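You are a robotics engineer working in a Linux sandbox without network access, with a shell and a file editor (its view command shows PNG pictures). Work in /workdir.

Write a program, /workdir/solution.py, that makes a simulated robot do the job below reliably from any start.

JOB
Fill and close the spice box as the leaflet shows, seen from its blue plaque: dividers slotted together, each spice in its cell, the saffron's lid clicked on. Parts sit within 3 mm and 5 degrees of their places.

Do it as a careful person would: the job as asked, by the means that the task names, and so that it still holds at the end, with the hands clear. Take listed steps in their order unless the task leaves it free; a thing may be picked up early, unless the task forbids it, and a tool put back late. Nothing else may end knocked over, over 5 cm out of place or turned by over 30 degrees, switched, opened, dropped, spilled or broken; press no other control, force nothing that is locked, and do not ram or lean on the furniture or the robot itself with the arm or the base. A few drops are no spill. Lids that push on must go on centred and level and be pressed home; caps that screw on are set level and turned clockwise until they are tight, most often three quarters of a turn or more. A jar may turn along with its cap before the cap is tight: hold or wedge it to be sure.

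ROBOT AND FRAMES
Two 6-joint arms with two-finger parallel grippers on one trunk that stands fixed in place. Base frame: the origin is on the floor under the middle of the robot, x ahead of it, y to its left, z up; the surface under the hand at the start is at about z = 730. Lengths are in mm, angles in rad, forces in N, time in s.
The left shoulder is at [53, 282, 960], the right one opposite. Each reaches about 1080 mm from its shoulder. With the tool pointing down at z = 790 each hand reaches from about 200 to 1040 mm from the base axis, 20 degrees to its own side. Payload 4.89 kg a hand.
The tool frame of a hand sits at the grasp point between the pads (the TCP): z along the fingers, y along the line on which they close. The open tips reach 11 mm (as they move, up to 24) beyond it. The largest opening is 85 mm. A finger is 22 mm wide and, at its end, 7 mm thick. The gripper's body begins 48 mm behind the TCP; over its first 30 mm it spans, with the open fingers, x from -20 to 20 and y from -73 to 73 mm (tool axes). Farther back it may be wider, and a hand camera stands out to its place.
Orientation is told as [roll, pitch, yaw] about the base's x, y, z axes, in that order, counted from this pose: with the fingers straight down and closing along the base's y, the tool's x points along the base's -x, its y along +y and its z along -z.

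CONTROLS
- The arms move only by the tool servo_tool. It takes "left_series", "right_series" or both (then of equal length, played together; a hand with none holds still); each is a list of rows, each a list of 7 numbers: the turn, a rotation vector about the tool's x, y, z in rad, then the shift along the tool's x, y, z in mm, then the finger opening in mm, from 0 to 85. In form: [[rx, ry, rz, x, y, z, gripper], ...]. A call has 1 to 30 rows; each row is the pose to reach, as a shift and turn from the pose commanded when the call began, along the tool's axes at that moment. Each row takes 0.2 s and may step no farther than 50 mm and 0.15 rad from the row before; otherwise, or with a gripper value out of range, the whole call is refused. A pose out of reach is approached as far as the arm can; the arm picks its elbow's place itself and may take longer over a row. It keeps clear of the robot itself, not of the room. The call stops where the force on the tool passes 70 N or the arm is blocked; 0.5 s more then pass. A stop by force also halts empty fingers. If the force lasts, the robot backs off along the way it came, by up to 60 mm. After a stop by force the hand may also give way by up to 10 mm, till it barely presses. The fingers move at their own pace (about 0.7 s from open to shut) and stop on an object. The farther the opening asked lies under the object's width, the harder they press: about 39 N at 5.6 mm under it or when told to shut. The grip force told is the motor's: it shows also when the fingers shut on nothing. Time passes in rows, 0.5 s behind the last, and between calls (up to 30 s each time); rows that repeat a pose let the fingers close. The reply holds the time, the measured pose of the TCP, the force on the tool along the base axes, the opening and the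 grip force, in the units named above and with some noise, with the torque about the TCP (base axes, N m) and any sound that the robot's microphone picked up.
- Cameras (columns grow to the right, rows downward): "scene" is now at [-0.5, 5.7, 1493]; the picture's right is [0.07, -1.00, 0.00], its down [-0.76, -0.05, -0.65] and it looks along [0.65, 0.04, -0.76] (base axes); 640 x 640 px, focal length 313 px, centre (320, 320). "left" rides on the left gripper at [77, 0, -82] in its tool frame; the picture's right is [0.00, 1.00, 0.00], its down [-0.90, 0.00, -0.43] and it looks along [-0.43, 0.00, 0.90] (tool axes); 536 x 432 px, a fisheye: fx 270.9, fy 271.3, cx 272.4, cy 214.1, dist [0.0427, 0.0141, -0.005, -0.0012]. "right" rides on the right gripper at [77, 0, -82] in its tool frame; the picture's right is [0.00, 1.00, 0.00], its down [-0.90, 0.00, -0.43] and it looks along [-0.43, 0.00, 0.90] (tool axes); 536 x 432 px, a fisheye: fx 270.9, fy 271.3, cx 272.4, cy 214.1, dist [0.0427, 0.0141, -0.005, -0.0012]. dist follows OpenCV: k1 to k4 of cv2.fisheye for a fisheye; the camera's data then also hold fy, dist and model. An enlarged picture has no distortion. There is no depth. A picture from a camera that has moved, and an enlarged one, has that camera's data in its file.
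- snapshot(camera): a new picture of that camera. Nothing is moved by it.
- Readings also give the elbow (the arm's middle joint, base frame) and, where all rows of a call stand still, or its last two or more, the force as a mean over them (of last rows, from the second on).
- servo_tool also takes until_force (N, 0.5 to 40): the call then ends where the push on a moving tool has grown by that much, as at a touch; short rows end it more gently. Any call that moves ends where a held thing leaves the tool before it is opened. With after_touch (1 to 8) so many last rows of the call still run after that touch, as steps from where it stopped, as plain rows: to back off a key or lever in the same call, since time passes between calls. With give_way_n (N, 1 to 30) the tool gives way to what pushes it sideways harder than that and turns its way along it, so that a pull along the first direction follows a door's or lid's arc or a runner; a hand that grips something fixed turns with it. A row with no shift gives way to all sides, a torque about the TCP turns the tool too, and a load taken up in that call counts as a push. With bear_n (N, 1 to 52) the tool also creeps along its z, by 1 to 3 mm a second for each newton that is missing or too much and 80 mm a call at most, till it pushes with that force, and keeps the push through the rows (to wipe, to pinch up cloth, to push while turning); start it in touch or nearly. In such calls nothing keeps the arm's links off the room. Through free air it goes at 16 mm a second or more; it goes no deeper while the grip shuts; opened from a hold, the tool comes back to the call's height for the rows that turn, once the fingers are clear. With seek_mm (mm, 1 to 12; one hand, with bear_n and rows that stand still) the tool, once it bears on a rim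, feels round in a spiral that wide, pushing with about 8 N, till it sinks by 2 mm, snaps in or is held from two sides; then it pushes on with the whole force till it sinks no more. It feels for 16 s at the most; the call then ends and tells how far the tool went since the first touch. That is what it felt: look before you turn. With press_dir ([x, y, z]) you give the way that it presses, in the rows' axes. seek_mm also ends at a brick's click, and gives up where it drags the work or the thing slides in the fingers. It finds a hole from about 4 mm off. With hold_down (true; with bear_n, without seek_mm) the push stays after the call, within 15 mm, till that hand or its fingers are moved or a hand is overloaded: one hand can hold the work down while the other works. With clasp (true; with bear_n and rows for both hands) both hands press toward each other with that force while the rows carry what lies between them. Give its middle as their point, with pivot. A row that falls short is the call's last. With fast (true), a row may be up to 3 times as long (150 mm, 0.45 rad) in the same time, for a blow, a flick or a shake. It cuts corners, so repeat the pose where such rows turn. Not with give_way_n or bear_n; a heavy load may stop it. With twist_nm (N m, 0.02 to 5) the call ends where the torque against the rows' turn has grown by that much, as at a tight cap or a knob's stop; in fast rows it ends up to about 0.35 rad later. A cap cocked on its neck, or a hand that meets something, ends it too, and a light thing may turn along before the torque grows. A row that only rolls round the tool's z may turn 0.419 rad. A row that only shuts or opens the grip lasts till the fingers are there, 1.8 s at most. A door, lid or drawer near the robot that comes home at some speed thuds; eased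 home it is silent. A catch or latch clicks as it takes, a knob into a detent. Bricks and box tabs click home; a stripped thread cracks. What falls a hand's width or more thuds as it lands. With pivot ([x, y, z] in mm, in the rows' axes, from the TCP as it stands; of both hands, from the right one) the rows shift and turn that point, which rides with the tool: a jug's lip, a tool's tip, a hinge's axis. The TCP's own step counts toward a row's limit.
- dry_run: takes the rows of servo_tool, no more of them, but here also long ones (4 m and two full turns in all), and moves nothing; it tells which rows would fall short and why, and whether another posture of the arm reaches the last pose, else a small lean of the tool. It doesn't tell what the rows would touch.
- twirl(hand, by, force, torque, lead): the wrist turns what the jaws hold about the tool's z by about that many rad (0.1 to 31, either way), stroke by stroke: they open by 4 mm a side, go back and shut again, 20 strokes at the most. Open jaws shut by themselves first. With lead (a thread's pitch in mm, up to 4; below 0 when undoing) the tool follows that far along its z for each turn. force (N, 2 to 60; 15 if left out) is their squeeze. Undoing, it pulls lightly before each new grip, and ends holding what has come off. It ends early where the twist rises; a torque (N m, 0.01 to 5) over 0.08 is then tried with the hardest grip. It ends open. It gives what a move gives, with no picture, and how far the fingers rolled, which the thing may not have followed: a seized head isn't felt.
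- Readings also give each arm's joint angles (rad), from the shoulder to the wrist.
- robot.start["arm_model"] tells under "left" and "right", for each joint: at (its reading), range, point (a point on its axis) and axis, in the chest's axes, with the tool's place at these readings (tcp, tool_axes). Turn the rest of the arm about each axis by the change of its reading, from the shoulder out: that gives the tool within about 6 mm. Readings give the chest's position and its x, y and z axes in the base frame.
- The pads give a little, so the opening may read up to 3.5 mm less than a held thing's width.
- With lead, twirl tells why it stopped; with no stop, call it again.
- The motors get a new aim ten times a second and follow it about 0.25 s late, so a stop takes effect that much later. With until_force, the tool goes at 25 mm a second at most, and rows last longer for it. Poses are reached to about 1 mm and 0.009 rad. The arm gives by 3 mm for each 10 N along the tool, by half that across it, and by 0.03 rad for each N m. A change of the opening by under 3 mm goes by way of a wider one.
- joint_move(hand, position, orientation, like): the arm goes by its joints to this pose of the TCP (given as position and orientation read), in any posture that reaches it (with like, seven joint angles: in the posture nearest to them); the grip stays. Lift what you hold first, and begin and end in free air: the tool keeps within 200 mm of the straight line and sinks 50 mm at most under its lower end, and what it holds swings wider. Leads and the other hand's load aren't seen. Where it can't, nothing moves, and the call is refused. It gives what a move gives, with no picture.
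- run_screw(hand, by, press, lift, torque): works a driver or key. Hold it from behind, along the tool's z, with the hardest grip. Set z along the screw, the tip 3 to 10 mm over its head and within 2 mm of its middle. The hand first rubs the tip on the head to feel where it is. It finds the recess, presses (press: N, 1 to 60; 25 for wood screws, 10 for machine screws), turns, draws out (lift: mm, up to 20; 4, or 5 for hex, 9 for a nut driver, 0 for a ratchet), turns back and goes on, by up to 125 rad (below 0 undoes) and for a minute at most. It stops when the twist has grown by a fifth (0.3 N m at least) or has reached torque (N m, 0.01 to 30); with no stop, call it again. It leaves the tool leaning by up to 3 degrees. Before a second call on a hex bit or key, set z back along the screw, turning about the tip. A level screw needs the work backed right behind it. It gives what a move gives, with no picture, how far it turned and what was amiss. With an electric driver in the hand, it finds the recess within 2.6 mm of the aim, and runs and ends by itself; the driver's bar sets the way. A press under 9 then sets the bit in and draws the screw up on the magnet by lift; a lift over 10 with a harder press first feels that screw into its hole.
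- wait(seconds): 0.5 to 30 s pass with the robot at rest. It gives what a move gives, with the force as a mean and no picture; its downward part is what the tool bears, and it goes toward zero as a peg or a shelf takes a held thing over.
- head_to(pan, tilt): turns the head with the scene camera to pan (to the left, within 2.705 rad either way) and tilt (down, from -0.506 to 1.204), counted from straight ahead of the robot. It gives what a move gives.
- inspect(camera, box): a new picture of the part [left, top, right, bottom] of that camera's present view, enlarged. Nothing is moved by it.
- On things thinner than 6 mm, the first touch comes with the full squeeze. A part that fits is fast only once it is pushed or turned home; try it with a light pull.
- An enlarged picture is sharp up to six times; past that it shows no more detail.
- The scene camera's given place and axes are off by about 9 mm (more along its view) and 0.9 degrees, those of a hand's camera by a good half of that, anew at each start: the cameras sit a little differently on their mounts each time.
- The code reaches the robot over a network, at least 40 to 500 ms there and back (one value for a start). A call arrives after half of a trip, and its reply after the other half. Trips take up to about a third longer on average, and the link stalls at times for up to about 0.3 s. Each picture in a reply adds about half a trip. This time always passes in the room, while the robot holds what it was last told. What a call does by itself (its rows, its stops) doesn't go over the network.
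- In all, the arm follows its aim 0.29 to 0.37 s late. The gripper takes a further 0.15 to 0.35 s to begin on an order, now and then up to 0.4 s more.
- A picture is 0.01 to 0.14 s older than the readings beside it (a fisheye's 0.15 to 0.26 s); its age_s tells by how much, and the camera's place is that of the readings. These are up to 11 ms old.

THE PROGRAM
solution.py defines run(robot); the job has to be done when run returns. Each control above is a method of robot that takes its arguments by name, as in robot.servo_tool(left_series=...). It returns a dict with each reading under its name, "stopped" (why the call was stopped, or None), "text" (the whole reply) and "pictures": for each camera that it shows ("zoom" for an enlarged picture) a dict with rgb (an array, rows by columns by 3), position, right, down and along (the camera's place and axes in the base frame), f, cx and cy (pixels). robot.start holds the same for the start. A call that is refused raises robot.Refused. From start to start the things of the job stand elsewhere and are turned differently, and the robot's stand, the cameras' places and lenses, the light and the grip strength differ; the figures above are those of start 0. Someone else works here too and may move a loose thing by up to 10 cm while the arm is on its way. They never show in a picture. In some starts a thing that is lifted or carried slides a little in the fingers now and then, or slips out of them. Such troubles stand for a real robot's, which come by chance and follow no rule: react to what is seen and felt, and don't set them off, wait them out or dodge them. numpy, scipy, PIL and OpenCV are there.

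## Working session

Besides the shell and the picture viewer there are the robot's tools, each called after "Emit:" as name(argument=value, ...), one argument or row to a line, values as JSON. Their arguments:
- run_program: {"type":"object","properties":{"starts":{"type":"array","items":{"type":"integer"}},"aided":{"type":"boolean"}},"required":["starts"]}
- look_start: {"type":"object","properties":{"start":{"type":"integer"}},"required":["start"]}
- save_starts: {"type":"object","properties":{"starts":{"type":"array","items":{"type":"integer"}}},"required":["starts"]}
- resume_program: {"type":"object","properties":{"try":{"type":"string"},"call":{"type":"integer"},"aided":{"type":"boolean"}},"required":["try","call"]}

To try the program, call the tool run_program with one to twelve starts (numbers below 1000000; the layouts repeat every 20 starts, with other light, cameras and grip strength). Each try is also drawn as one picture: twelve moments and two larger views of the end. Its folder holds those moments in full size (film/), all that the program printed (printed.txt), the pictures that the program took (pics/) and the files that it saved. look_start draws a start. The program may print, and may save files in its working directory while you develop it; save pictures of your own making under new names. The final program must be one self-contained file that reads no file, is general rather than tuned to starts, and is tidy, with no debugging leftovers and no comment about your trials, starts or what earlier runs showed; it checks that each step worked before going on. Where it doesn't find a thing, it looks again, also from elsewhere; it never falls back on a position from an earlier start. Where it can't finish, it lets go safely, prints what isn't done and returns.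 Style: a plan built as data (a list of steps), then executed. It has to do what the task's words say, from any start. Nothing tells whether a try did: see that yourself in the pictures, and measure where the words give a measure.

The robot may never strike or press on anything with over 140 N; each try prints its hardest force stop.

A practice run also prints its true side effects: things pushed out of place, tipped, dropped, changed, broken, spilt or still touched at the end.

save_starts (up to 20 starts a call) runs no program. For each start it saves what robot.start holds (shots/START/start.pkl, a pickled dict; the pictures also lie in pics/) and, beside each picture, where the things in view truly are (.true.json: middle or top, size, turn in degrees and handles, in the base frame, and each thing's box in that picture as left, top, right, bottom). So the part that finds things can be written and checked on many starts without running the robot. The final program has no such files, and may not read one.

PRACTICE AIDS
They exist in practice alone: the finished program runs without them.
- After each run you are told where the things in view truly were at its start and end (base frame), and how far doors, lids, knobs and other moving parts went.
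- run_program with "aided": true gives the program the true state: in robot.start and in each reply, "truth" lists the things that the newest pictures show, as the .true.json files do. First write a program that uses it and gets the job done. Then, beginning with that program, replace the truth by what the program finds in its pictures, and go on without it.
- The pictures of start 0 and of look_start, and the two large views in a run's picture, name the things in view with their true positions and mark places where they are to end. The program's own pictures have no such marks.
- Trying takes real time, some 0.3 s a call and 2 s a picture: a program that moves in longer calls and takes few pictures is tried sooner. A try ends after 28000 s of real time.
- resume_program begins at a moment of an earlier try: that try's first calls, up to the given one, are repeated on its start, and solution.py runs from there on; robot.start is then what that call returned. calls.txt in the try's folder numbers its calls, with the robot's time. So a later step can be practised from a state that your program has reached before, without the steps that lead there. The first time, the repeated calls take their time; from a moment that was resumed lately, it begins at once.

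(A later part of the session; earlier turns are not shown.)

```bash
cd /workdir && cat src/c_loose.py
```

```text
# ---------------------------------------------------------------- finding a fallen divider

# A cuboid.  A divider's axes are: along it, through it, and toward the edge that has the slots.
Block = namedtuple("Block", "middle axes half")
DIVIDER_SIZE = np.array([DIVIDER_HALF, DIVIDER_THICK / 2, DIVIDER_HIGH / 2])


def lattice(*steps):
    return np.stack(np.meshgrid(*steps, indexing="ij"), -1).reshape(-1, len(steps)).astype(float)


def clearance(points, blocks):
    """How far each point is from the nearest block; below zero inside of one."""
    gaps = []
    for block in blocks:
        beyond = np.abs((points - block.middle) @ block.axes) - block.half
        gaps.append(np.linalg.norm(np.maximum(beyond, 0.0), axis=-1) + np.minimum(beyond.max(-1), 0.0))
    return np.min(gaps, 0)


def in_sight(eye, points, blocks):
    """Which points no block hides from an eye."""
    free = np.ones(points.shape[:-1], bool)
    for block in blocks:
        start, way = (eye - block.middle) @ block.axes, (points - eye) @ block.axes + 1e-9
        middle, half = -start / way, (block.half - 0.5) / np.abs(way)
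        free &= (middle - half).max(-1) > np.minimum((middle + half).min(-1), 0.99)
    return free


def divider_model():
    """Points on a divider's outer edges, on those of its slots and on its faces.

    Each comes with a tangent and with the normals of the two faces that meet there.
    """
    x, y, z = np.eye(3)
    length, thick, high = np.diag(DIVIDER_SIZE)
    outer, slots, faces = [], [], []
    for a, b in lattice((1, -1), (1, -1)):
        outer += [(step * x + a * thick + b * high, x, a * y, b * z) for step in np.linspace(-84, 84, 12)]
        outer += [(a * length + b * thick + step * z, z, a * x, b * y) for step in np.linspace(-11, 11, 6)]
        outer += [(a * length + step * y + b * high, y, a * x, b * z) for step in (-0.6, 0.6)]
        faces += [(a * step * x + b * high, x, b * z, b * z) for step in (12, 50, 75)]
        faces += [(a * step * x + b * thick + up * z, x, b * y, b * y) for step, up in lattice((12, 50, 75), (-9, 9))]
        for wall in (2.7, -2.7):
            slots += [((a * GROOVE + wall) * x + b * thick + step * z, z, b * y, b * y) for step in (3, 7, 11)]
            slots += [((a * GROOVE + wall) * x + b * y + high, y, z, z)]
    return (np.moveaxis(part, 1, 0) for part in (outer, slots, faces))


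OUTER_EDGES, SLOT_EDGES, FACE_SPOTS = divider_model()
DIVIDER_CORE = lattice((-80, -60, -42, -15, 15, 42, 60, 80), [0], np.linspace(-13, 13, 7))


class Search:
    """Enlarged views of one spot, in which to seek a divider of one kind among the known blocks."""

    def __init__(self, views, blocks, is_pale):
        self.views, self.blocks, self.maps = views, list(blocks), []
        for view in views:
            colour = cv2.GaussianBlur((view.rgb / view.white).astype(np.float32), (0, 0), 0.9)
            down, right = np.gradient(np.sqrt(colour), axis=(0, 1))
            xx, yy, xy = ((a * b).sum(-1) for a, b in ((right, right), (down, down), (right, down)))
            energy = 0.5 * (xx + yy + cv2.dilate(xx + yy, np.ones((3, 3)))) + 3e-5
            red, yellow, light = np.moveaxis(shade(colour), -1, 0)
            wood = (yellow > 0.16) & (yellow > red - 0.02) if is_pale else (yellow < 0.27) & (light < -0.6)
            pixels = np.moveaxis(np.indices(wood.shape)[::-1], 0, -1)
            seen = view.sees(view.at + 200 * view.rays(pixels))
            self.maps.append(np.stack([(yy - xx) / energy, -2 * xy / energy, wood, seen], -1).astype(np.float32))

    def evidence(self, points, along, faces=None, blocks=()):
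        """For each view and point: whether it is in sight, how well an edge shows and whether it is of wood."""
        found = []
        for view, maps in zip(self.views, self.maps):
            pixel = view.project(points)
            u, v = np.moveaxis(unit(view.project(points + along) - pixel), -1, 0)
            column, row = np.moveaxis(np.clip(np.rint(pixel), 0, np.array(maps.shape[1::-1]) - 1).astype(int), -1, 0)
            cosine, sine, wood, seen = np.moveaxis(maps[row, column], -1, 0)
            if faces is not None:
                seen = seen * ((unit(view.at - points) * faces).sum(-1).max(0) > 0.05) * in_sight(view.at, points, blocks)
            found.append([seen, seen * np.maximum(cosine * (u * u - v * v) + sine * 2 * u * v, 0) ** 2, seen * wood])
        return np.moveaxis(found, 1, 0)

    def shares(self, middles, axes, model, blocks):
        points, along, *faces = np.einsum("nij,kpj->knpi", axes, model)
        seen, edge, wood = self.evidence(points + middles[:, None], along, np.array(faces), blocks).sum((1, 3))
        return np.array([edge, wood]) / (seen + 0.25 * model.shape[1])

    def rate(self, middles, axes, blocks=()):
        """How well each of some poses fits the views; blocks: what may hide a part of the divider."""
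        edges = self.shares(middles, axes, OUTER_EDGES, blocks)[0]
        slots = [self.shares(middles, axes * way, SLOT_EDGES, blocks)[0] for way in (1, [1, -1, -1])]
        marks, wood = self.shares(middles, axes, FACE_SPOTS, blocks)
        core = np.einsum("nij,pj->npi", axes, DIVIDER_CORE) + middles[:, None]
        overlap = np.maximum(1.0 - clearance(core, self.near(middles[0])), 0.0).mean(1)
        return (edges + 0.4 * np.abs(slots[0] - slots[1]) - 0.3 * marks) * ramp(wood, 0.2, 0.7) - overlap

    def near(self, place):
        return [block for block in self.blocks if clearance(place, [block]) < 120]

    def polish(self, block, spread):
        """The best of many poses around a divider's; spread: in shifts and turns along its axes."""
        blocks = [other for other in self.near(block.middle) if other.half.max() > 80]
        random = np.random.default_rng(0)
        for scale in (1.0, 0.7, 0.4, 0.2):
            steps = np.insert(random.normal(size=(70, 6)), 0, 0.0, 0) * scale * spread
            middles, axes = block.middle + steps[:, :3] @ block.axes.T, block.axes @ turn(steps[:, 3:])
            ratings = self.rate(middles, axes, blocks)
            block = Block(middles[ratings.argmax()], axes[ratings.argmax()], DIVIDER_SIZE)
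        return ratings.max(), block

    def slots_up(self, block):
        """A divider's pose with its third axis toward the slots."""
        both = np.array([block.axes, block.axes * [1, -1, -1]])
        ratings = self.shares(np.array([block.middle] * 2), both, SLOT_EDGES, self.near(block.middle))[0]
        dbg('   slots', ratings)
        return block._replace(axes=both[ratings.argmax()])

    def lines(self, place, reach):
        """The clearest long edges near a place that lie on no known block, as middles and tangents."""
        ends = []
        walls = [block._replace(half=block.half + 1.5) for block in self.blocks if block.half[2] > 20 > block.half[0]]
        for (one, rays), (other, crossing) in combinations([(view, segment_rays(view, walls)) for view in self.views], 2):
            planes, crossing = (unit(np.cross(part[:, 0], part[:, 1])) for part in (rays, crossing))
            i, j = np.nonzero(np.abs(planes @ crossing.T) < 0.97)
            depth = (crossing[j] @ (other.at - one.at))[:, None] / np.einsum("nek,nk->ne", rays[i], crossing[j])
            ends.append(one.at + depth[..., None] * rays[i])
        ends = np.concatenate(ends)
        middles, along = ends.mean(1), unit(ends[:, 1] - ends[:, 0])
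        likely = ((np.abs(ends[..., 2] - TABLE - 45) < 45).all(1) & (np.abs(along[:, 2]) < 0.55)
                  & (np.linalg.norm(middles - place, axis=1) < reach + 50) & (clearance(middles, self.blocks) > 1.5))
        along = along[likely]
        points = middles[likely, None] + np.arange(-160, 161, 5)[:, None] * along[:, None]
        seen, edge, _ = self.evidence(points, along[:, None])
        profile = np.sort(edge, 0)[1:].sum(0) / np.maximum(seen.sum(0) - 1, 2)
        windows = uniform_filter1d(profile, 35, axis=1, mode="constant") * (np.linalg.norm(points - place, axis=-1) < reach)
        middles, lines = points[np.arange(len(points)), windows.argmax(1)], []
        for k in np.argsort(-windows.max(1))[:800]:
            tips = middles[k] + np.outer((-80, 80), along[k])
            if all(np.linalg.norm(np.cross(tips - middle, tangent), axis=1).max() > 2.0 for middle, tangent in lines):
                lines.append((middles[k], along[k]))
            if len(lines) == 50:
                break
        return lines

    def divider_along(self, point, along):
        """The best of the poses that have one long edge on a line, with its rating."""
        aside = unit(np.cross(UP, along))
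        rolls = turn(np.radians(np.arange(0, 360, 5))[:, None] * along)
        axes = np.tile(rolls @ np.stack([along, aside, np.cross(along, aside)], 1), (2, 1, 1))
        middles = point + np.einsum("nij,nj->ni", axes, np.repeat([(0, 1, 1), (0, -1, 1)], len(rolls), 0) * DIVIDER_SIZE)
        best = self.rate(middles, axes).argmax()
        middles = middles[best] + np.arange(-30, 30, 1.0)[:, None] * along
        ratings = self.rate(middles, np.tile(axes[best], (len(middles), 1, 1)))
        return ratings.max(), Block(middles[ratings.argmax()], axes[best], DIVIDER_SIZE)

    def find(self, place, reach, hint=None):
        """The likeliest divider within reach of a place, however it lies, and its rating."""
        guesses = sorted((self.divider_along(*line) for line in self.lines(place, reach)), key=lambda pair: -pair[0])
        best = -1.0, None
        for guess in [guess for _, guess in guesses[:8]] + [hint] * (hint is not None):
            rating, block = self.polish(guess, (1.5, 1.0, 1.0, 0.08, 0.01, 0.01))
            block, share = fit_loose(self.views, block)
            dbg('   fallen', rating, share, block.middle, block.axes[:, 2])
            best = max(best, ((rating + share) / 2, block), key=lambda pair: pair[0])
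        return best


def segment_rays(view, walls):
    """The rays to both ends of each long straight edge in an enlarged view, but for those on some walls."""
    detector = cv2.createLineSegmentDetector(quant=1.0)
    found = [detector.detect(np.clip(260 * np.sqrt(view.rgb[..., k] / view.white[k]), 0, 255).astype(np.uint8))[0]
             for k in (0, 2)]
    ends = np.concatenate([np.zeros((0, 1, 4))] + [part for part in found if part is not None]).reshape(-1, 2, 2)
    rays = view.rays(ends[np.linalg.norm(ends[:, 0] - ends[:, 1], axis=1) > 30])
    on_table = view.at + rays * (TABLE - view.at[2]) / np.minimum(rays[..., 2:], -0.1)
    return rays[in_sight(view.at, np.linspace(on_table[:, 0], on_table[:, 1], 5), walls).sum(0) > 1]


def fit_loose(views, guess, reach=1.2):
    """A divider in any pose near a guess, and the share of its outline that shows."""
    def placed(change):
        return Block(guess.middle + change[:3], turn(change[3:]) @ guess.axes, DIVIDER_SIZE)

    def outline(view, change):
        middle, axes, _ = placed(change)
        points, along, *faces = OUTER_EDGES @ axes.T
        sight = unit(view.at - middle - points)
        facing = (sight * faces).sum(-1) > 0
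        return middle + points, along, np.cross(along, sight) * (facing[0] ^ facing[1])[:, None]

    passes = ((reach, any_change, 0.02), DIVIDER_PASSES[1])
    change, marks = fit_outline(views, outline, np.zeros(6), passes, lambda change: change * [0.1, 0.1, 0.1, 3, 3, 3])
    return placed(change), support(marks)


def box_blocks(box):
    axes, foot = turn(box[2] * UP), at_height(box, TABLE)
    blocks = [Block(foot, axes, np.array([BOX_HALF, BOX_HALF, BOX_FLOOR - TABLE]))]
    for side, (outer, top) in product(range(4), ((BOX_HALF, BOX_WALL), (LIP_HALF, BOX_TOP))):
        turned = turn(side * np.pi / 2 * UP) @ axes
        blocks.append(Block(foot + turned[:, 0] * (outer + BOX_INSIDE) / 2, turned,
                            np.array([(outer - BOX_INSIDE) / 2, outer, top - TABLE])))
    return blocks


def rack_blocks(rack):
    """The two combs of the rack: their backs and their teeth."""
    axes, foot = turn(rack[2] * UP), at_height(rack, TABLE)
    teeth = lattice(np.arange(-1.5, 2) * RACK_PITCH, (-6.1, 6.1)).sum(1)
    return [Block(foot + axes @ (across, along, 0), axes, np.array(half))
            for along in (-60, 60) for across, half in [(0, (54, 10, 5))] + [(k, (2.5, 10, 15)) for k in teeth]]


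GROUND = Block(np.array([0, 0, TABLE - 100]), np.eye(3), np.array([2000, 2000, 100]))


def standing(top):
    """An upright divider, from the x, y, z and yaw of its top."""
    return Block(top[:3] - DIVIDER_HIGH / 2 * UP, turn(top[3] * UP), DIVIDER_SIZE)


# ---------------------------------------------------------------- planning to take up a fallen divider

# flat: whether the fingers take it by its two long edges; along: how far from its middle
Grip = namedtuple("Grip", "place axes opening flat along")
DIVIDER_SECTION = lattice([0], (-1, 0, 1), np.linspace(-1, 1, 13)) * DIVIDER_SIZE


def gripper_shape(opening):
    """Points all over the fingers and the front of the gripper, in the tool's frame."""
    across, side, share, back = lattice(np.linspace(-1, 1, 5), (-1, 1), (0, 0.5, 1),
                                        (0, 4, 8, 13, 19, 26, 34, 44, 56, 72, 100)).T
    return np.stack([across * np.interp(back, (45, 72, 100), (11, 20, 38)),
                     side * (opening / 2 + share * np.interp(back, (15, 45, 72), (7.3, 17, 32))),
                     fingertip(opening) - back], 1)


def facing_ahead(along, fingers):
    """The tool's axes for fingers that point one way and close across a line."""
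    along = along * -np.sign(along[0] + 1e-6)
    return np.stack([along, np.cross(fingers, along), fingers], 1)


def possible_grips(divider, blocks):
    """The grips that have room, each with its merit.  The divider's third axis points to its proper top."""
    length, through, top = divider.axes.T
    blocks = [block for block in blocks if clearance(divider.middle, [block]) < 160]
    upright = unit(UP - length * length[2])
    ways = [(False, share, -unit(top + share * (upright - top))) for share in (0.0, 0.5, 1.0) if top[2] > 0.5]
    for flat, share, fingers in ways + [(True, 0.0, -through * np.sign(through[2]))]:
        if fingers[2] > -0.64:
            continue
        axes = facing_ahead(length, fingers)
        _, aside, ahead = (DIVIDER_SECTION @ divider.axes.T @ axes).T
        for depth, gaps, along in product((10, 6.5, 4) if flat else (23, 16, 11), lattice((5, 2), (5, 2)),
                                          (0, -10, 10, -28, 28, -46, 46, -62, 62, -74, 74, -83, 83)):
            tip = ahead.min() + depth
            low, high = aside[ahead < tip + 2].min() - gaps[0], aside[ahead < tip + 2].max() + gaps[1]
            place = divider.middle + axes @ (along, (low + high) / 2, tip - fingertip(high - low))
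            points = place + gripper_shape(high - low) @ axes.T
            room = min(clearance(points, blocks[1:]).min(initial=9), points[:, 2].min() - TABLE + 2)
            if room > 1.0 and (flat or abs(along) < 12 or depth < 20):
                direct = not flat and abs(along) < 12 and depth > 12
                merit = (2 * min(room, 4) + 0.4 * gaps.sum() + 0.3 * depth - 0.04 * abs(along) + 12 * direct - 8 * flat
                         + 12 * fingers[2] ** 2 - 4 * share)
                yield merit, Grip(place, axes, high - low, flat, along)


def choose_push(divider, blocks, skip):
    """Where the shut fingers push a divider that they cannot grip: tool's axes, start and end; or None."""
    length = unit(divider.axes[:, 0] * [1, 1, 0])
    axes, across = facing_ahead(length, -UP), np.cross(UP, length)
    body = divider.middle + (DIVIDER_SECTION + np.linspace(-1, 1, 25)[:, None, None] * [DIVIDER_HALF, 0, 0]) @ divider.axes.T
    shape, pushes = gripper_shape(0.0) @ axes.T - fingertip(0.0) * -UP, []
    for way, beside, half, thick in [(k * across, length, 11, 7) for k in (1, -1)] + [(k * length, across, 7, 11) for k in (1, -1)]:
        for distance in (20, 30, 45, 65):
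            moved = divider._replace(middle=divider.middle + distance * way)
            if clearance(moved.middle + DIVIDER_CORE @ moved.axes.T, blocks).min() < 0:
                break
            for z, aside in lattice(np.arange(TABLE + 2, TABLE + 70, 2), (0, 3, -3, 6, -6, 9, -9, 12, -12)):
                local = (body - at_height(divider.middle + aside * beside, z)) @ np.stack([way, beside, UP], 1)
                met = local[(np.abs(local[..., 1]) < half - 2) & (local[..., 2] > 2) & (local[..., 2] < 20), 0]
                if len(met) < 3 or met.min() > (((body - divider.middle) @ way).min() + 6):
                    continue
                first = at_height(divider.middle + aside * beside, z) + (met.min() - thick) * way
                path = first + np.linspace(-5, distance, 6)[:, None] * way
                if clearance(path[:, None] + shape, blocks).min() > 1.2:
                    helps = max((merit for merit, _ in possible_grips(moved, blocks)), default=0.0)
                    pushes.append((helps - 0.1 * distance, axes, *(path[[0, -1]] + fingertip(0.0) * UP)))
                    break
    pushes.sort(key=lambda push: -push[0])
    return pushes[skip % len(pushes)][1:] if pushes else None
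```

```bash
cd /workdir && cat src/c_find.py && cat dev/x_drop.py && cat dev/build.py dev/harness.py dev/lib.py
```

```text
# ---------------------------------------------------------------- finding the parts

# edges: the radii that show from close by; depth: how far down the fingers take it
Disc = namedtuple("Disc", "shade radius edges high wide depth")
DISCS = {name: Disc(seen, CUP_RIM, (23.05, 24.75), CUP_HIGH, CUP_WIDE, 13.0) for name, seen in {
    "turmeric": (0.25, 1.22, -0.27), "chilli": (0.94, 0.13, -0.70), "cumin": (0.25, 0.35, -0.81),
    "cardamom": (-0.25, 0.59, -0.60), "saffron": (0.69, 0.71, -0.41), "salt": (0.0, 0.0, 0.14),
    "nigella": (0.01, -0.03, -1.12), "rose": (0.61, -0.28, -0.26), "sumac": (0.43, -0.33, -0.88)}.items()}
DISCS["cap"] = Disc((0.61, 0.77, -0.40), CAP_RADIUS, (CAP_RADIUS,), CAP_HIGH, 2 * CAP_RADIUS, 9.0)
BOX_PROFILE = ((BOX_HALF, 0.3), (BOX_HALF, BOX_WALL - TABLE), (LIP_HALF, BOX_TOP - TABLE))
LID_PROFILE = ((LID_HALF, 0.3), (LID_HALF, LID_HIGH))
DIVIDER_PASSES = ((1.8, any_change, 0.02), (0.8, any_change, 0.02))
WOOD_PASSES = ((7.0, off_wood, 0.08), (3.0, off_wood, 0.08), (1.2, brightness, 0.06), (0.8, brightness, 0.06))


def square_outline(view, foot, axes, profile, gap=0.0):
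    """The silhouette of a square, stepped part; gap leaves out the middle of the side at -x.

    A side seen at a grazing angle mirrors the table, so that its outline is of no use.
    """
    eye = (view.at - foot) @ axes
    spread = np.linspace(-88, 88, 36)
    points, along, outward = [], [], []
    for side in range(4):
        normal, tangent = heading(side * np.pi / 2), heading((side + 1) * np.pi / 2)
        half, height = max(profile, key=lambda step: (step[0] - eye @ normal) / (eye[2] - step[1]))
        steps = spread[np.abs(spread) > gap] if side == 2 else spread
        points.append(half * normal + height * UP + steps[:, None] * tangent)
        along.append(np.tile(tangent, (len(steps), 1)))
        grazing = 0.0 < (eye @ normal - half) / eye[2] < 0.4
        outward.append(np.tile(normal * (not grazing), (len(steps), 1)))
    points, along, outward = (np.concatenate(part) @ axes.T for part in (points, along, outward))
    return foot + points, along, outward


def box_outline(view, box):
    return square_outline(view, at_height(box, TABLE), turn(box[2] * UP), BOX_PROFILE, PLAQUE_HALF + 8)


def support(marks):
    """The share of an outline's visible points that lie on an edge."""
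    return sum(edge.sum() for _, edge in marks) / max(sum(seen.sum() for seen, _ in marks), 1)


def fit_box(view, guess):
    """The box near a guess, as x, y and yaw; None unless enough of it shows, lengthwise and across."""
    place, marks = max((fit_outline([view], box_outline, guess, passes)
                        for passes in (WOOD_PASSES, ((3.0, brightness, 0.06),) + WOOD_PASSES[2:])),
                       key=lambda fit: support(fit[1]))
    facing = box_outline(view, place)[2][marks[0][1]] @ heading(place[2])
    sides = min((np.abs(facing) > 0.5).sum(), (np.abs(facing) < 0.5).sum())
    dbg('   square', place, support(marks), sides)
    return place if support(marks) > 0.5 and sides >= 12 else None


def fit_lid(views, top, axes):
    """The lid, which may lean, near a guess: the middle of its top and its axes; or None."""
    def placed(change):
        return top + change[:3], turn(change[3:]) @ axes

    def outline(view, change):
        middle, turned = placed(change)
        return square_outline(view, middle - LID_HIGH * turned[:, 2], turned, LID_PROFILE)

    change, marks = fit_outline(views, outline, np.zeros(6), ((12.0, off_wood, 0.08),) + WOOD_PASSES,
                                lambda change: change * [0.05, 0.05, 0.05, 10, 10, 2])
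    dbg('   lid', change, support(marks))
    return placed(change) if support(marks) > 0.6 else None


def find_square(views, middle, half, glass=None):
    """Roughly where a wooden frame is, as x, y and yaw (of any of its sides); else None.

    glass tells the lid, through which the table shows, from the empty box.
    """
    grid = Grid(middle, np.add(half, 140), BOX_WALL, 3.0)
    wood, weight = grid.blend(views, red_wood)
    seen = weight > 0.003
    best, best_yaw = np.full(wood.shape, -1.0), np.zeros(wood.shape)
    for yaw in np.radians(np.arange(0, 90, 3)):
        ring = np.maximum(*np.abs(grid.kernel(160, yaw)))
        rim, around, inside = (
            average(wood * seen, mask) / np.maximum(average(seen, mask), 0.55)
            for mask in ((ring > 86) & (ring < 99), (ring > 104) & (ring < 116), (ring > 30) & (ring < 70)))
        score = rim - 0.7 * around
        if glass is not None:
            score -= ramp(inside, 0.1, 0.4) if glass else ramp(inside, 0.25, 0.05)
        best_yaw[score > best] = yaw
        best = np.maximum(best, score)
    within = (np.abs(grid.points[..., :2] - middle[:2]) <= half).all(-1)
    for cell in grid.peaks(best * within, 100, 0.45, 1):
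        dbg('   find_square', glass, grid.points[cell], best[cell])
        return np.array([*grid.points[cell][:2], best_yaw[cell]])
    return None


def face_plaque(views, box):
    """The box with its yaw set to the gaze of someone in front of the plaque; None if unclear."""
    blue = []
    for quarter in range(4):
        ahead, left = heading(box[2] + quarter * np.pi / 2), heading(box[2] + (quarter + 1) * np.pi / 2)
        depth, side = np.meshgrid(np.arange(88.0, 112.0), np.arange(-20.0, 21.0, 4), indexing="ij")
        points = at_height(box, BOX_WALL) - depth[..., None] * ahead + side[..., None] * left
        blue.append(sum((blueness(view.colours(points)) * view.sees(points)).mean(1).sum() for view in views))
    second, first = np.argsort(blue)[-2:]
    if blue[first] < 1.5 or blue[second] > 0.4 * blue[first]:
        return None
    return np.array([box[0], box[1], wrap(box[2] + first * np.pi / 2)])


def pale_wood(colour):
    red, yellow, light = np.moveaxis(shade(colour), -1, 0)
    return ramp(yellow, 0.08, 0.2) * ramp(red - yellow, 0.1, 0.0) * ramp(light, -0.85, -0.45)


def darkness(colour):
    return ramp(brightness(colour), 0.62, 0.3)


def find_rack(views, middle, half):
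    """Roughly where the full rack is: x, y and the heading from its dark to its pale dividers."""
    grid = Grid(middle, np.add(half, 120), RACK_TOP, 2.0)
    pale, dark, filled = (grid.blend(views, feature)[0] for feature in (
        pale_wood, darkness, lambda colour: np.maximum(darkness(colour), ramp(warmth(colour), 0.05, 0.12))))
    best, best_yaw = np.full(pale.shape, -1.0), np.zeros(pale.shape)
    for yaw in np.radians(np.arange(0, 180, 3)):
        across, along = grid.kernel(130, yaw)
        bar = np.abs(along) < DIVIDER_HALF
        ends = (np.abs(np.abs(along) - DIVIDER_HALF - 14) < 6) & (np.abs(across) < 50)
        clutter = average(filled, ends)
        for way in (1, -1):
            def near(slots, way=way, across=across, bar=bar):
                return bar & (np.min([np.abs(way * across - RACK_PITCH * k) for k in slots], 0) < 3.5)
            ridges = average(pale, near((0.5, 1.5)) * 3.0 - near((0.0, 1.0, 2.0)) * 2.0) * 2
            score = np.minimum(ridges, 0.5) + 0.5 * average(dark, near((-0.5, -1.5))) - 0.5 * clutter
            best_yaw[score > best] = yaw + (way < 0) * np.pi
            best = np.maximum(best, score)
    for cell in grid.peaks(best, 100, 0.3, 1):
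        return np.array([*grid.points[cell][:2], wrap(best_yaw[cell])])
    return None


def roundness(views, grid, radius):
    """For each cell, how well the pictures show a circle of this radius around it (up to 1)."""
    x, y = grid.kernel(radius + 4)
    ring = np.exp(-0.5 * ((np.hypot(x, y) - radius) / grid.step) ** 2)
    angle = 2 * np.arctan2(y, x)
    total, weights = 0.0, 1e-3
    for view in views:
        seen = view.sees(grid.points, 4.0)
        image = cv2.GaussianBlur(np.sqrt(view.colours(grid.points)).astype(np.float32), (0, 0), 0.7)
        down, right = (np.gradient(image, grid.step, axis=k) for k in (0, 1))
        xx, yy, xy = (cv2.GaussianBlur((a * b).sum(-1), (0, 0), 0.8)
                      for a, b in ((down, down), (right, right), (down, right)))
        energy = (xx + yy + 0.0004 / grid.step) / np.maximum(seen, 1e-6)
        score = (average((xx - yy) / energy, ring * np.cos(angle))
                 + average(2 * xy / energy, ring * np.sin(angle))) * 2 / np.pi
        weight = (average(seen, ring) > 0.97) * unit(grid.points - view.at)[..., 2] ** 4
        total, weights = total + score * weight, weights + weight
    return total / weights


def disc_shade(views, place):
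    """The shade of the disc at a place, from the view that looks most steeply on it."""
    points = Grid(place, 11, place[2], 2.0).points
    clear = [view for view in views if view.sees(points).all()]
    if not clear:
        return np.full(3, 9.0)
    view = min(clear, key=lambda view: unit(place - view.at)[2])
    return shade(np.median(view.colours(points).reshape(-1, 3), 0))


def has_shade(seen, disc):
    """Whether a shade is that of a disc, and no other spice's is clearly nearer."""
    def gap(other):
        return np.linalg.norm(np.subtract(seen, other.shade) * [1.0, 1.0, 0.45])

    return gap(disc) < min(0.3, min(map(gap, DISCS.values())) + 0.12)


def round_places(views, middle, half, z, radius):
    """Where circles show at one height: a list of (roundness, place, shade), the roundest first."""
    grid = Grid(middle, np.add(half, radius + 6), z, 1.25)
    score = roundness(views, grid, radius)
    return [(score[cell], grid.points[cell], disc_shade(views, grid.points[cell]))
            for cell in grid.peaks(score, 60, 0.3, 40)]


def circle_outline(_, circle):
    angles = np.linspace(0, 2 * np.pi, 72, endpoint=False)
    outward = np.stack([np.cos(angles), np.sin(angles), 0 * angles], 1)
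    return circle[:3] + circle[3] * outward, np.cross(UP, outward), outward


def fit_disc(views, place, disc):
    """The middle of a disc's upper face, or None; its height is measured if there are several views."""
    ring = circle_outline(None, np.append(place, disc.radius))[0]
    clear = sorted((view for view in views if view.sees(ring).mean() > 0.8),
                   key=lambda view: unit(place - view.at)[2])[:3]
    if len(clear) < min(len(views), 2):
        return None
    stiff = 0.05 if len(views) > 1 else 30.0
    circle, marks = fit_outline(clear, circle_outline, [*place, disc.radius],
                                ((3.0, any_change, 0.03), (1.2, any_change, 0.03)),
                                lambda circle: [stiff * (circle[2] - place[2])])
    shares = sorted(support([mark]) for mark in marks)
    dbg('   disc', circle, shares)
    return circle[:3] if abs(circle[3] - disc.radius) < 1.7 and min(shares[-2:]) > (0.55 if len(views) > 1 else 0.4) else None


def find_disc(views, circles, disc):
    """The first of the round places that proves to be this disc; else None."""
    for _, place, seen in circles:
        top = fit_disc(views, place, disc) if has_shade(seen, disc) else None
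        if top is not None and abs(top[2] - place[2]) < 7:
            return at_height(top, TABLE + disc.high) if abs(top[2] - TABLE - disc.high) < 5 else top
    return None


def centre_disc(view, guess, disc, reach):
    """The middle of a disc's top to a fraction of a mm, from an enlarged view; None if not within reach."""
    grid = Grid(guess, disc.radius + reach + 4, guess[2], 0.3)
    score = np.mean([roundness([view], grid, radius) for radius in disc.edges], 0)
    score[np.linalg.norm(grid.points - guess, axis=-1) > reach] = 0.0
    dbg('   centre', guess, grid.points.reshape(-1, 3)[score.argmax()] - guess, score.max())
    return grid.points.reshape(-1, 3)[score.argmax()] if score.max() > 0.4 else None


def divider_outline(top, axes, thick=DIVIDER_THICK):
    """The edges of a divider's upper face, which runs along the x of its axes."""
    steps = np.concatenate([np.linspace(-87, -35, 14), np.linspace(-24, 24, 12), np.linspace(35, 87, 14)])
    x, y = np.eye(3)[:2]
    points, along, outward = [], [], []
    for way in (1, -1):
        points += [step * x + way * thick / 2 * y for step in steps]
        along += [x] * len(steps)
        outward += [way * y] * len(steps)
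    for way in (1, -1):
        points += [way * DIVIDER_HALF * x + step * y for step in np.linspace(-1.2, 1.2, 5)]
        along += [y] * 5
        outward += [way * x] * 5
    return top + np.array(points) @ axes.T, np.array(along) @ axes.T, np.array(outward) @ axes.T


def find_divider(view, guess, is_pale, reach=11.0):
    """A standing divider's top near a guess, both as x, y, z and yaw, from a view along it; or None."""
    def edges(middle, yaw, steps, offsets, axis):
        points = middle + steps[:, None, None] * heading(yaw) + offsets[:, None] * heading(yaw + np.pi / 2)
        slope = gaussian_filter1d(any_change(view.colours(points)), 2.0, axis=axis, order=1)
        return ramp(np.linalg.norm(slope, axis=-1) * view.sees(points), 0.002, 0.012)

    offsets, width = np.arange(-reach - 4, reach + 4.1, 0.25), int(4 * DIVIDER_THICK)
    lines = []
    for yaw in guess[3] + np.radians(np.arange(-6, 6.1, 0.4)):
        rise = edges(guess[:3], yaw, np.arange(-84.0, 85.0, 2.0), offsets, 1).mean(0)
        pair = np.sqrt(rise[:-width] * rise[width:])
        lines.append((pair.max(), yaw, offsets[pair.argmax()] + DIVIDER_THICK / 2))
    score, yaw, aside = max(lines)
    middle = guess[:3] + aside * heading(yaw + np.pi / 2)
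    steps = np.arange(-135.0, 135.1, 0.25)
    sides = edges(middle, yaw, steps, np.arange(-5, 5.1, 0.25), 1)
    sides = np.minimum(sides[:, 7:14].max(1), sides[:, 27:34].max(1))
    ends = maximum_filter(edges(middle, yaw, steps, np.linspace(-1.5, 1.5, 5), 0).mean(1), 9)
    beyond = np.abs(steps) - DIVIDER_HALF
    fits = sum(np.convolve(evidence, mask / mask.sum(), "same") * weight for evidence, mask, weight in (
        (sides, beyond < 0, 2.0), (sides, np.abs(beyond + 6) < 5, 1.0), (sides, np.abs(beyond - 6) < 5, -1.0),
        (ends, np.abs(beyond) < 0.2, 1.0)))
    middle = middle + steps[fits.argmax()] * heading(yaw)
    place, marks = fit_outline([view], lambda _, top: divider_outline(top[:3], turn(top[3] * UP), top[4]),
                               [*middle, yaw, DIVIDER_THICK], DIVIDER_PASSES)
    light = shade(np.median(view.colours(divider_outline(place[:3], turn(place[3] * UP), 0.0)[0]), 0))[2]
    dbg('   divider fit', place, score, fits.max(), support(marks), light)
    clear = score > 0.5 and fits.max() > 2.4 and support(marks) > 0.5
    return place[:4] if clear and (light > -0.57) == is_pale else None




# ---- experiment: drop dividers and take pictures
def look_around(hand, place, half=130):
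    views = []
    for shift, pitch in (((-120, 0), -0.15), ((-30, 115), 0.15), ((50, 0), 0.3), ((-30, -115), 0.15)):
        hand.travel(hand.lookout(place[:2] + shift, TABLE + 250, 0.0, pitch), CLEAR, grip=85.0)
        views.append(hand.look(cube(at_height(place, TABLE + 20), [half, half, 20])))
    return views


def truths(hand, key):
    return [t for t in hand.reply.get('truth', []) if key in t['name']]


def drop_divider(job, slot, share, rng):
    hand, name = job.use(job.left), f"divider {slot + 1}"
    top = job.places[name] = sight_divider(job, hand, name, slot)
    grip = pose(top[:3] + UP, top[3])
    hand.move(shifted(grip, z=33), grip=18.0)
    held = take(job, name, grip, DIVIDER_THICK, top[:3], turn(top[3] * UP))
    hand.rise(TABLE + 105, 15)
    quarter = np.pi / 2 if slot < 2 else 0.0
    goal = pose(at_height(job.box, TABLE + 105), wrap(job.box[2] + quarter, np.pi))
    start = hand.aim
    n = int(max(np.linalg.norm(goal[:3] - start[:3]) / 25, abs(goal[3] - start[3]) / 0.13)) + 2
    path = [start + s * (goal - start) for s in np.linspace(0, 1, n)[1:]][:27] 
    path += [path[-1]] * 3
    axes = tool_axes(*start[3:])
    k = int(share * n) - 2
    rows = [[*turn_vector(axes.T @ tool_axes(*p[3:])), *(p[:3] - start[:3]) @ axes, 0.0 if i < k else 12.0] for i, p in enumerate(path)]
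    hand.held_width = 0.0
    hand.note(hand.robot.servo_tool(left_series=np.array(rows).tolist()))
    hand.ordered, hand.grip = hand.reading.copy(), 12.0
    job.taken = None
    guess = start[:3] + share * (goal[:3] - start[:3])
    dbg('DROP', slot, share, guess, 'box', job.box, 'rack', job.rack)
    look_around(hand, guess + [*rng.uniform(-40, 40, 2), 0])
    seen = [np.array(t['centre']) for t in truths(hand, 'divider') if ('dark' in t['name']) == (slot < 2)]
    seen = [c for c in seen if all(apart(c, o) > 6 for o in job.known)]
    if seen:
        c = min(seen, key=lambda c: apart(c, guess))
        job.known.append(c)
        dbg('CLOSE', slot, c)
        look_around(hand, c, 100)


def experiment(job):
    seed = int(abs(job.box[0] * 1000)) % 100000
    rng = np.random.default_rng(seed)
    job.known = [at_height(job.rack, RACK_TOP) + (s - 1.5) * RACK_PITCH * heading(job.rack[2]) for s in range(4)]
    first = int(rng.integers(0, 3))
    shares = list(rng.permutation([rng.uniform(0.0, 0.2), rng.uniform(0.25, 0.6), rng.uniform(0.65, 1.05), rng.uniform(0.85, 1.05)]))
    shares.sort(reverse=True)
    for slot in range(4):
        job.known.pop(0)
        try:
            if slot < first:
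                fit_divider(job, slot, (1, -1)[slot % 2])
                job.known.append(job.places[f"divider {slot + 1}"][:3])
            else:
                drop_divider(job, slot, shares.pop(int(rng.integers(0, len(shares)))), rng)
        except Trouble as t:
            dbg('TROUBLE', t)
            job.left.release(); job.left.rise(CLEAR + 20)


PLAN[:] = [PLAN[0], PLAN[2], PLAN[3], Step('experiment', experiment)]
import sys,glob,re
src=''.join(open(f).read() for f in sorted(glob.glob('/workdir/src/*.py')))
if len(sys.argv)>1 and sys.argv[1]=='final':
    src=''.join(l for l in src.splitlines(True) if not l.lstrip().startswith('dbg('))
else:
    src+=open('/workdir/dev/harness.py').read()
    for f in sys.argv[1:]: src+=open(f).read()
compile(src,'solution.py','exec')
open('/workdir/solution.py','w').write(src)


# ---- dev harness
import pickle as _pickle
np.set_printoptions(suppress=True, linewidth=250, precision=2)
_LOG = []


def _fmt(x):
    if isinstance(x, np.ndarray) and x.ndim == 1 and x.dtype.kind == 'f':
        return '[' + ' '.join(f'{v:.4f}' if abs(v) < 0.1 else f'{v:.3f}' if abs(v) < 4 else f'{v:.2f}' for v in x) + ']'
    if isinstance(x, (float, np.floating)):
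        return f'{x:.2f}'
    if isinstance(x, (tuple, list)):
        return '(' + ', '.join(_fmt(v) for v in x) + ')'
    return str(x)


_OUT = []


def dbg(*a):
    line = ' '.join([f'#{len(_LOG) - 1}', *[_fmt(x) for x in a]])
    _OUT.append(line)
    if globals().get('_ECHO'):
        print(line)


def sound(reply):
    known = ('clock', 'left', 'right', 'chest', 'head pan', 'stopped')
    return [l for l in reply['text'].split('\n') if l.strip() and not l.startswith(known)] or ''


def _strip(r):
    r = dict(r)
    r['pictures'] = {k: {a: b for a, b in p.items() if a != 'rgb'} for k, p in r.get('pictures', {}).items()}
    return r


class _Rec:
    def __init__(self, robot):
        self._r = robot
        self.start = robot.start
        self.Refused = robot.Refused
        _LOG.append(('start', {}, _strip(robot.start)))

    def __getattr__(self, name):
        def call(**kw):
            try:
                r = getattr(self._r, name)(**kw)
            except self.Refused as e:
                _LOG.append((name, kw, str(e)))
                raise
            _LOG.append((name, kw, _strip(r)))
            return r
        return call


_run = run


def run(robot):
    try:
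        _run(_Rec(robot))
    except Exception as e:
        import traceback
        _OUT.append('CRASH ' + traceback.format_exc())
        print('CRASH', repr(e))
    finally:
        import time
        _OUT.append(f'CPU {time.process_time():.0f}')
        if type(robot).__name__ != 'Replay':
            _pickle.dump(_LOG, open('log.pkl', 'wb'))
            open('dbg.txt', 'w').write('\n'.join(_OUT) + '\n')
import glob,pickle,numpy as np,cv2
def load(parts='abcd'):
    src=''.join(open(f).read() for f in sorted(glob.glob('/workdir/src/*.py')) if f.split('/')[-1][0] in parts)
    return src
def thing(t,name): return [x for x in t if x['name']==name]
def getlog(d):
    L=pickle.load(open(d+'/log.pkl','rb'));return L
def getpic(d,L,i,cam=None):
    r=L[i][2];k=cam or list(r['pictures'])[0];p=dict(r['pictures'][k])
    p['rgb']=cv2.imread(picfile(d,L,i,k))[...,::-1].copy();return p
def picfile(d,L,i,k=None):
    k=k or list(L[i][2]['pictures'])[0]
    files=sorted(glob.glob(f'{d}/pics/*_{k}.png'),key=lambda f:int(f.split('/')[-1].split('_')[0]))
    n=sum(1 for e in L[:i] if isinstance(e[2],dict) and k in e[2]['pictures'])
    return files[n]
class Replay:
    replay=True
    class Refused(Exception):pass
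    def __init__(s,d):
        s.d=d;s.L=getlog(d);s.i=0;s.start=s.get(0)
    def get(s,i):
        r=dict(s.L[i][2]);r['pictures']={k:getpic(s.d,s.L,i,k) for k in r['pictures']};return r
    def __getattr__(s,name):
        def call(**kw):
            s.i+=1
            if s.i>=len(s.L) or s.L[s.i][0]!=name: raise SystemExit(f'replay diverged at {s.i}: {name}')
            return s.get(s.i)
        return call
def dbg(*a): print(*a)
import re
def mounts(d):
    M={}
    for l in open(d+'/dbg.txt'):
        m=re.match(r'#\d+ calibrate (\w+) \[(.*?)\]',l)
        if m: M[m.group(1)]=np.array(m.group(2).split(),float)[3:]
    return M
def vec(l,k=0): return np.array(re.findall(r'\[(.*?)\]',l)[k].split(),float)
def lines(d,key): return [(int(l.split()[0][1:]),l.rstrip()) for l in open(d+'/dbg.txt') if key in l]
def getview(G,d,L,i):
    side=L[i][1]['camera'];j=i
    while not isinstance(L[j][2],dict) or f'{side}_width' not in L[j][2]: j-=1
    return G['View'](getpic(d,L,i),L[j][2][f'{side}_width'],mounts(d).get(side,np.zeros(7)))
def env(parts='abcd'):
    G={'dbg':lambda *a:None};exec(load(parts),G);return G
np.set_printoptions(suppress=True,linewidth=200,precision=2)
```

```bash
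cd /workdir && cat dev/t_fall.py dev/t_grips.py dev/drops.py dev/show.py dev/t_seg.py; ls runs | tail -30; python3 dev/build.py final && cp solution.py dev/fallback_v1.py && wc solution.py
```

```text
import sys;sys.path.insert(0,'dev')
from drops import *
import time
from multiprocessing import Pool
G=env('abcde');globals().update(G)
def blocks_for(c):
    T=[t for t in c['L'][0][2]['truth'] if 'divider' in t['name']]
    mid=np.mean([t['centre'] for t in T],0);e=np.subtract(T[3]['centre'],T[0]['centre'])
    rack=np.array([*mid[:2],np.arctan2(e[1],e[0])])
    box=np.array([*c['tbox']['centre'][:2],np.radians(c['tbox']['yaw'])]) if c['tbox'] else c['box']
    B=[GROUND]+box_blocks(box)+rack_blocks(rack)
    for t in c['others']:
        if t['tilt']<10 and t['centre'][2] in (750,752): B.append(Block(np.array(t['centre']),turn(np.radians(t['yaw'])*UP),DIVIDER_SIZE))
    return B
def err(b,t):
    yaw=np.degrees(np.arctan2(b.axes[1,0],b.axes[0,0]));tilt=np.degrees(np.arccos(b.axes[2,2]*(1 if 'dark' in t['name'] else -1)))
    return np.array([*(b.middle-t['centre']),wrap(yaw-t['yaw'],180),tilt-t['tilt']])
def one(a):
    n,key=a;c=C[n];V=[getview(G,c['d'],c['L'],i) for i in c[key]];t0=time.process_time()
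    B=blocks_for(c)
    for k,b in enumerate(B):
        if b.half is DIVIDER_SIZE and b.middle[2]==750 and apart(b.middle,c['guess'])<150:
            t=[o for o in c['others'] if np.allclose(o['centre'],b.middle)][0]
            B[k]=Search(V,[GROUND],'pale' in t['name']).polish(b,np.array([2,1.5,0.3,0.1,0.003,0.01]))[1]
    S=Search(V,B,c['slot']>1)
    r,b=S.find(at_height(c['guess'] if key=='far' else c['t']['centre'],755),100 if key=='far' else 50)
    b=S.slots_up(b);e=err(b,c['t'])
    pickle.dump((tuple(b),[tuple(x) for x in B]),open(f'tmp/fall{n}.pkl','wb'))
    return f'{n} s{c["slot"]} t{c["t"]["tilt"]} {r:.2f} {np.round(e,1)}'
C=cases()
if __name__=='__main__':
    ids=[int(a) for a in sys.argv[2:]] or range(len(C))
    with Pool(2) as p:
        for l in p.map(one,[(n,sys.argv[1]) for n in ids]): print(l)
import sys;sys.path.insert(0,'dev')
from t_fall import *
for n,c in enumerate(C):
    b,B=pickle.load(open(f'tmp/fall{n}.pkl','rb'));b=Block(*b);B=[Block(*x) for x in B]
    if c['slot']>1: b=b._replace(axes=b.axes*[1,-1,-1])
    t0=time.process_time()
    g=max(possible_grips(b,B),key=lambda p:p[0],default=None)
    if g: print(n,c['t']['tilt'],'merit %.0f'%g[0],'flat' if g[1].flat else 'edge',g[1].along,'open %.0f'%g[1].opening,'tilt %.0f'%np.degrees(np.arccos(-g[1].axes[2,2])),'tip %.1f'%((g[1].place-b.middle)@g[1].axes[:,2]+fingertip(g[1].opening)),'%.1fs'%(time.process_time()-t0))
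    else:
        p=choose_push(b,B,0);print(n,c['t']['tilt'],'PUSH',p and ((p[1]-b.middle)@b.axes[:,0],p[1][2]-24.2,(p[2]-p[1])@b.axes),'%.1fs'%(time.process_time()-t0))
import sys;sys.path.insert(0,'/workdir/dev')
from lib import *
def cases(pat='runs/017_*'):
    out=[]
    for d in sorted(glob.glob(pat)):
        L=getlog(d)
        cl={int(l.split()[2]):(i,vec(l)) for i,l in lines(d,'CLOSE')}
        for i,l in lines(d,'DROP'):
            slot=int(l.split()[2])
            if slot not in cl: continue
            far=[k for k in range(i+1,len(L)) if L[k][0]=='inspect'][:4]
            j,c=cl[slot]
            near=[k for k in range(j+1,len(L)) if L[k][0]=='inspect'][:4]
            T=[t for t in L[near[1]][2]['truth'] if 'divider' in t['name']]
            t=min(T,key=lambda t:np.linalg.norm(np.array(t['centre'])-c))
            b=[x for k in far+near for x in L[k][2]['truth'] if x['name']=='spice box']
            out.append(dict(d=d,L=L,slot=slot,far=far,near=near,t=t,others=[x for x in T if x is not t],guess=vec(l,0),box=vec(l,1),rack=vec(l,2),share=float(l.split()[3]),tbox=b[-1] if b else None))
    return out
if __name__=='__main__':
    from mont import mont
    C=cases()
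    for n,c in enumerate(C):
        print(n,c['d'][-7:],c['slot'],c['share'],c['t']['centre'],c['t']['yaw'],c['t']['tilt'],c['t']['foot_top_z'],'off',np.round(np.hypot(*(c['guess'][:2]-c['t']['centre'][:2]))))
    mont([picfile(c['d'],c['L'],c['near'][2]) for c in C],'/workdir/tmp/m.png',7,0.4)
    print(cv2.imread(picfile(c['d'],c['L'],c['near'][2])).shape)
import sys
sys.path.insert(0,'/workdir/dev')
from lib import *
from mont import mont
d=sys.argv[1];L=getlog(d)
cols=int(sys.argv[2]);sc=float(sys.argv[3])
mont([picfile(d,L,int(i)) for i in sys.argv[4:]],'/workdir/tmp/m.png',cols,sc)
import sys;sys.path.insert(0,'dev')
from lib import *
G=env('abcde');globals().update(G)
d=sys.argv[1];L=getlog(d);a,b=int(sys.argv[2]),int(sys.argv[3]);key=sys.argv[4] if len(sys.argv)>4 else None
for i in range(a,b+1):
    n,kw,r=L[i]
    if n=='servo_tool':
        s=[k for k in kw if k.endswith('series')][0];h=s[:-7];o={k:v for k,v in kw.items() if k!=s};A=tool_axes(*r[h+'_orientation'][::-1])
        print(i,h[0],len(kw[s]),*[f'{k[:4]}{v}' for k,v in o.items()],'STOP' if r['stopped'] else '',r[h+'_position'],np.round(r[h+'_orientation'],3).tolist(),'F',np.round(r[h+'_contact_force']@A,1),'T',r[h+'_wrist_torque']@A,r[h+'_width'],r.get('heard') or '',round(r[h+'_gripper_force']))
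    if key and r.get('truth'):
        p=np.array(L[i][2].get('left_position',[0,0,0]))
        print('   ',i,[(t['centre'],t['yaw'],t['tilt']) for t in r['truth'] if key in t['name']])
015_start36
015_start37
015_start38
015_start39
015_start42
015_start43
016_start39
016_start40
016_start41
016_start44
016_start45
016_start46
016_start47
016_start48
016_start49
016_start50
016_start51
016_start52
017_start0
017_start21
017_start22
017_start23
017_start24
017_start25
017_start26
017_start27
017_start28
017_start29
017_start30
017_start31
 1600  9862 77347 solution.py
```

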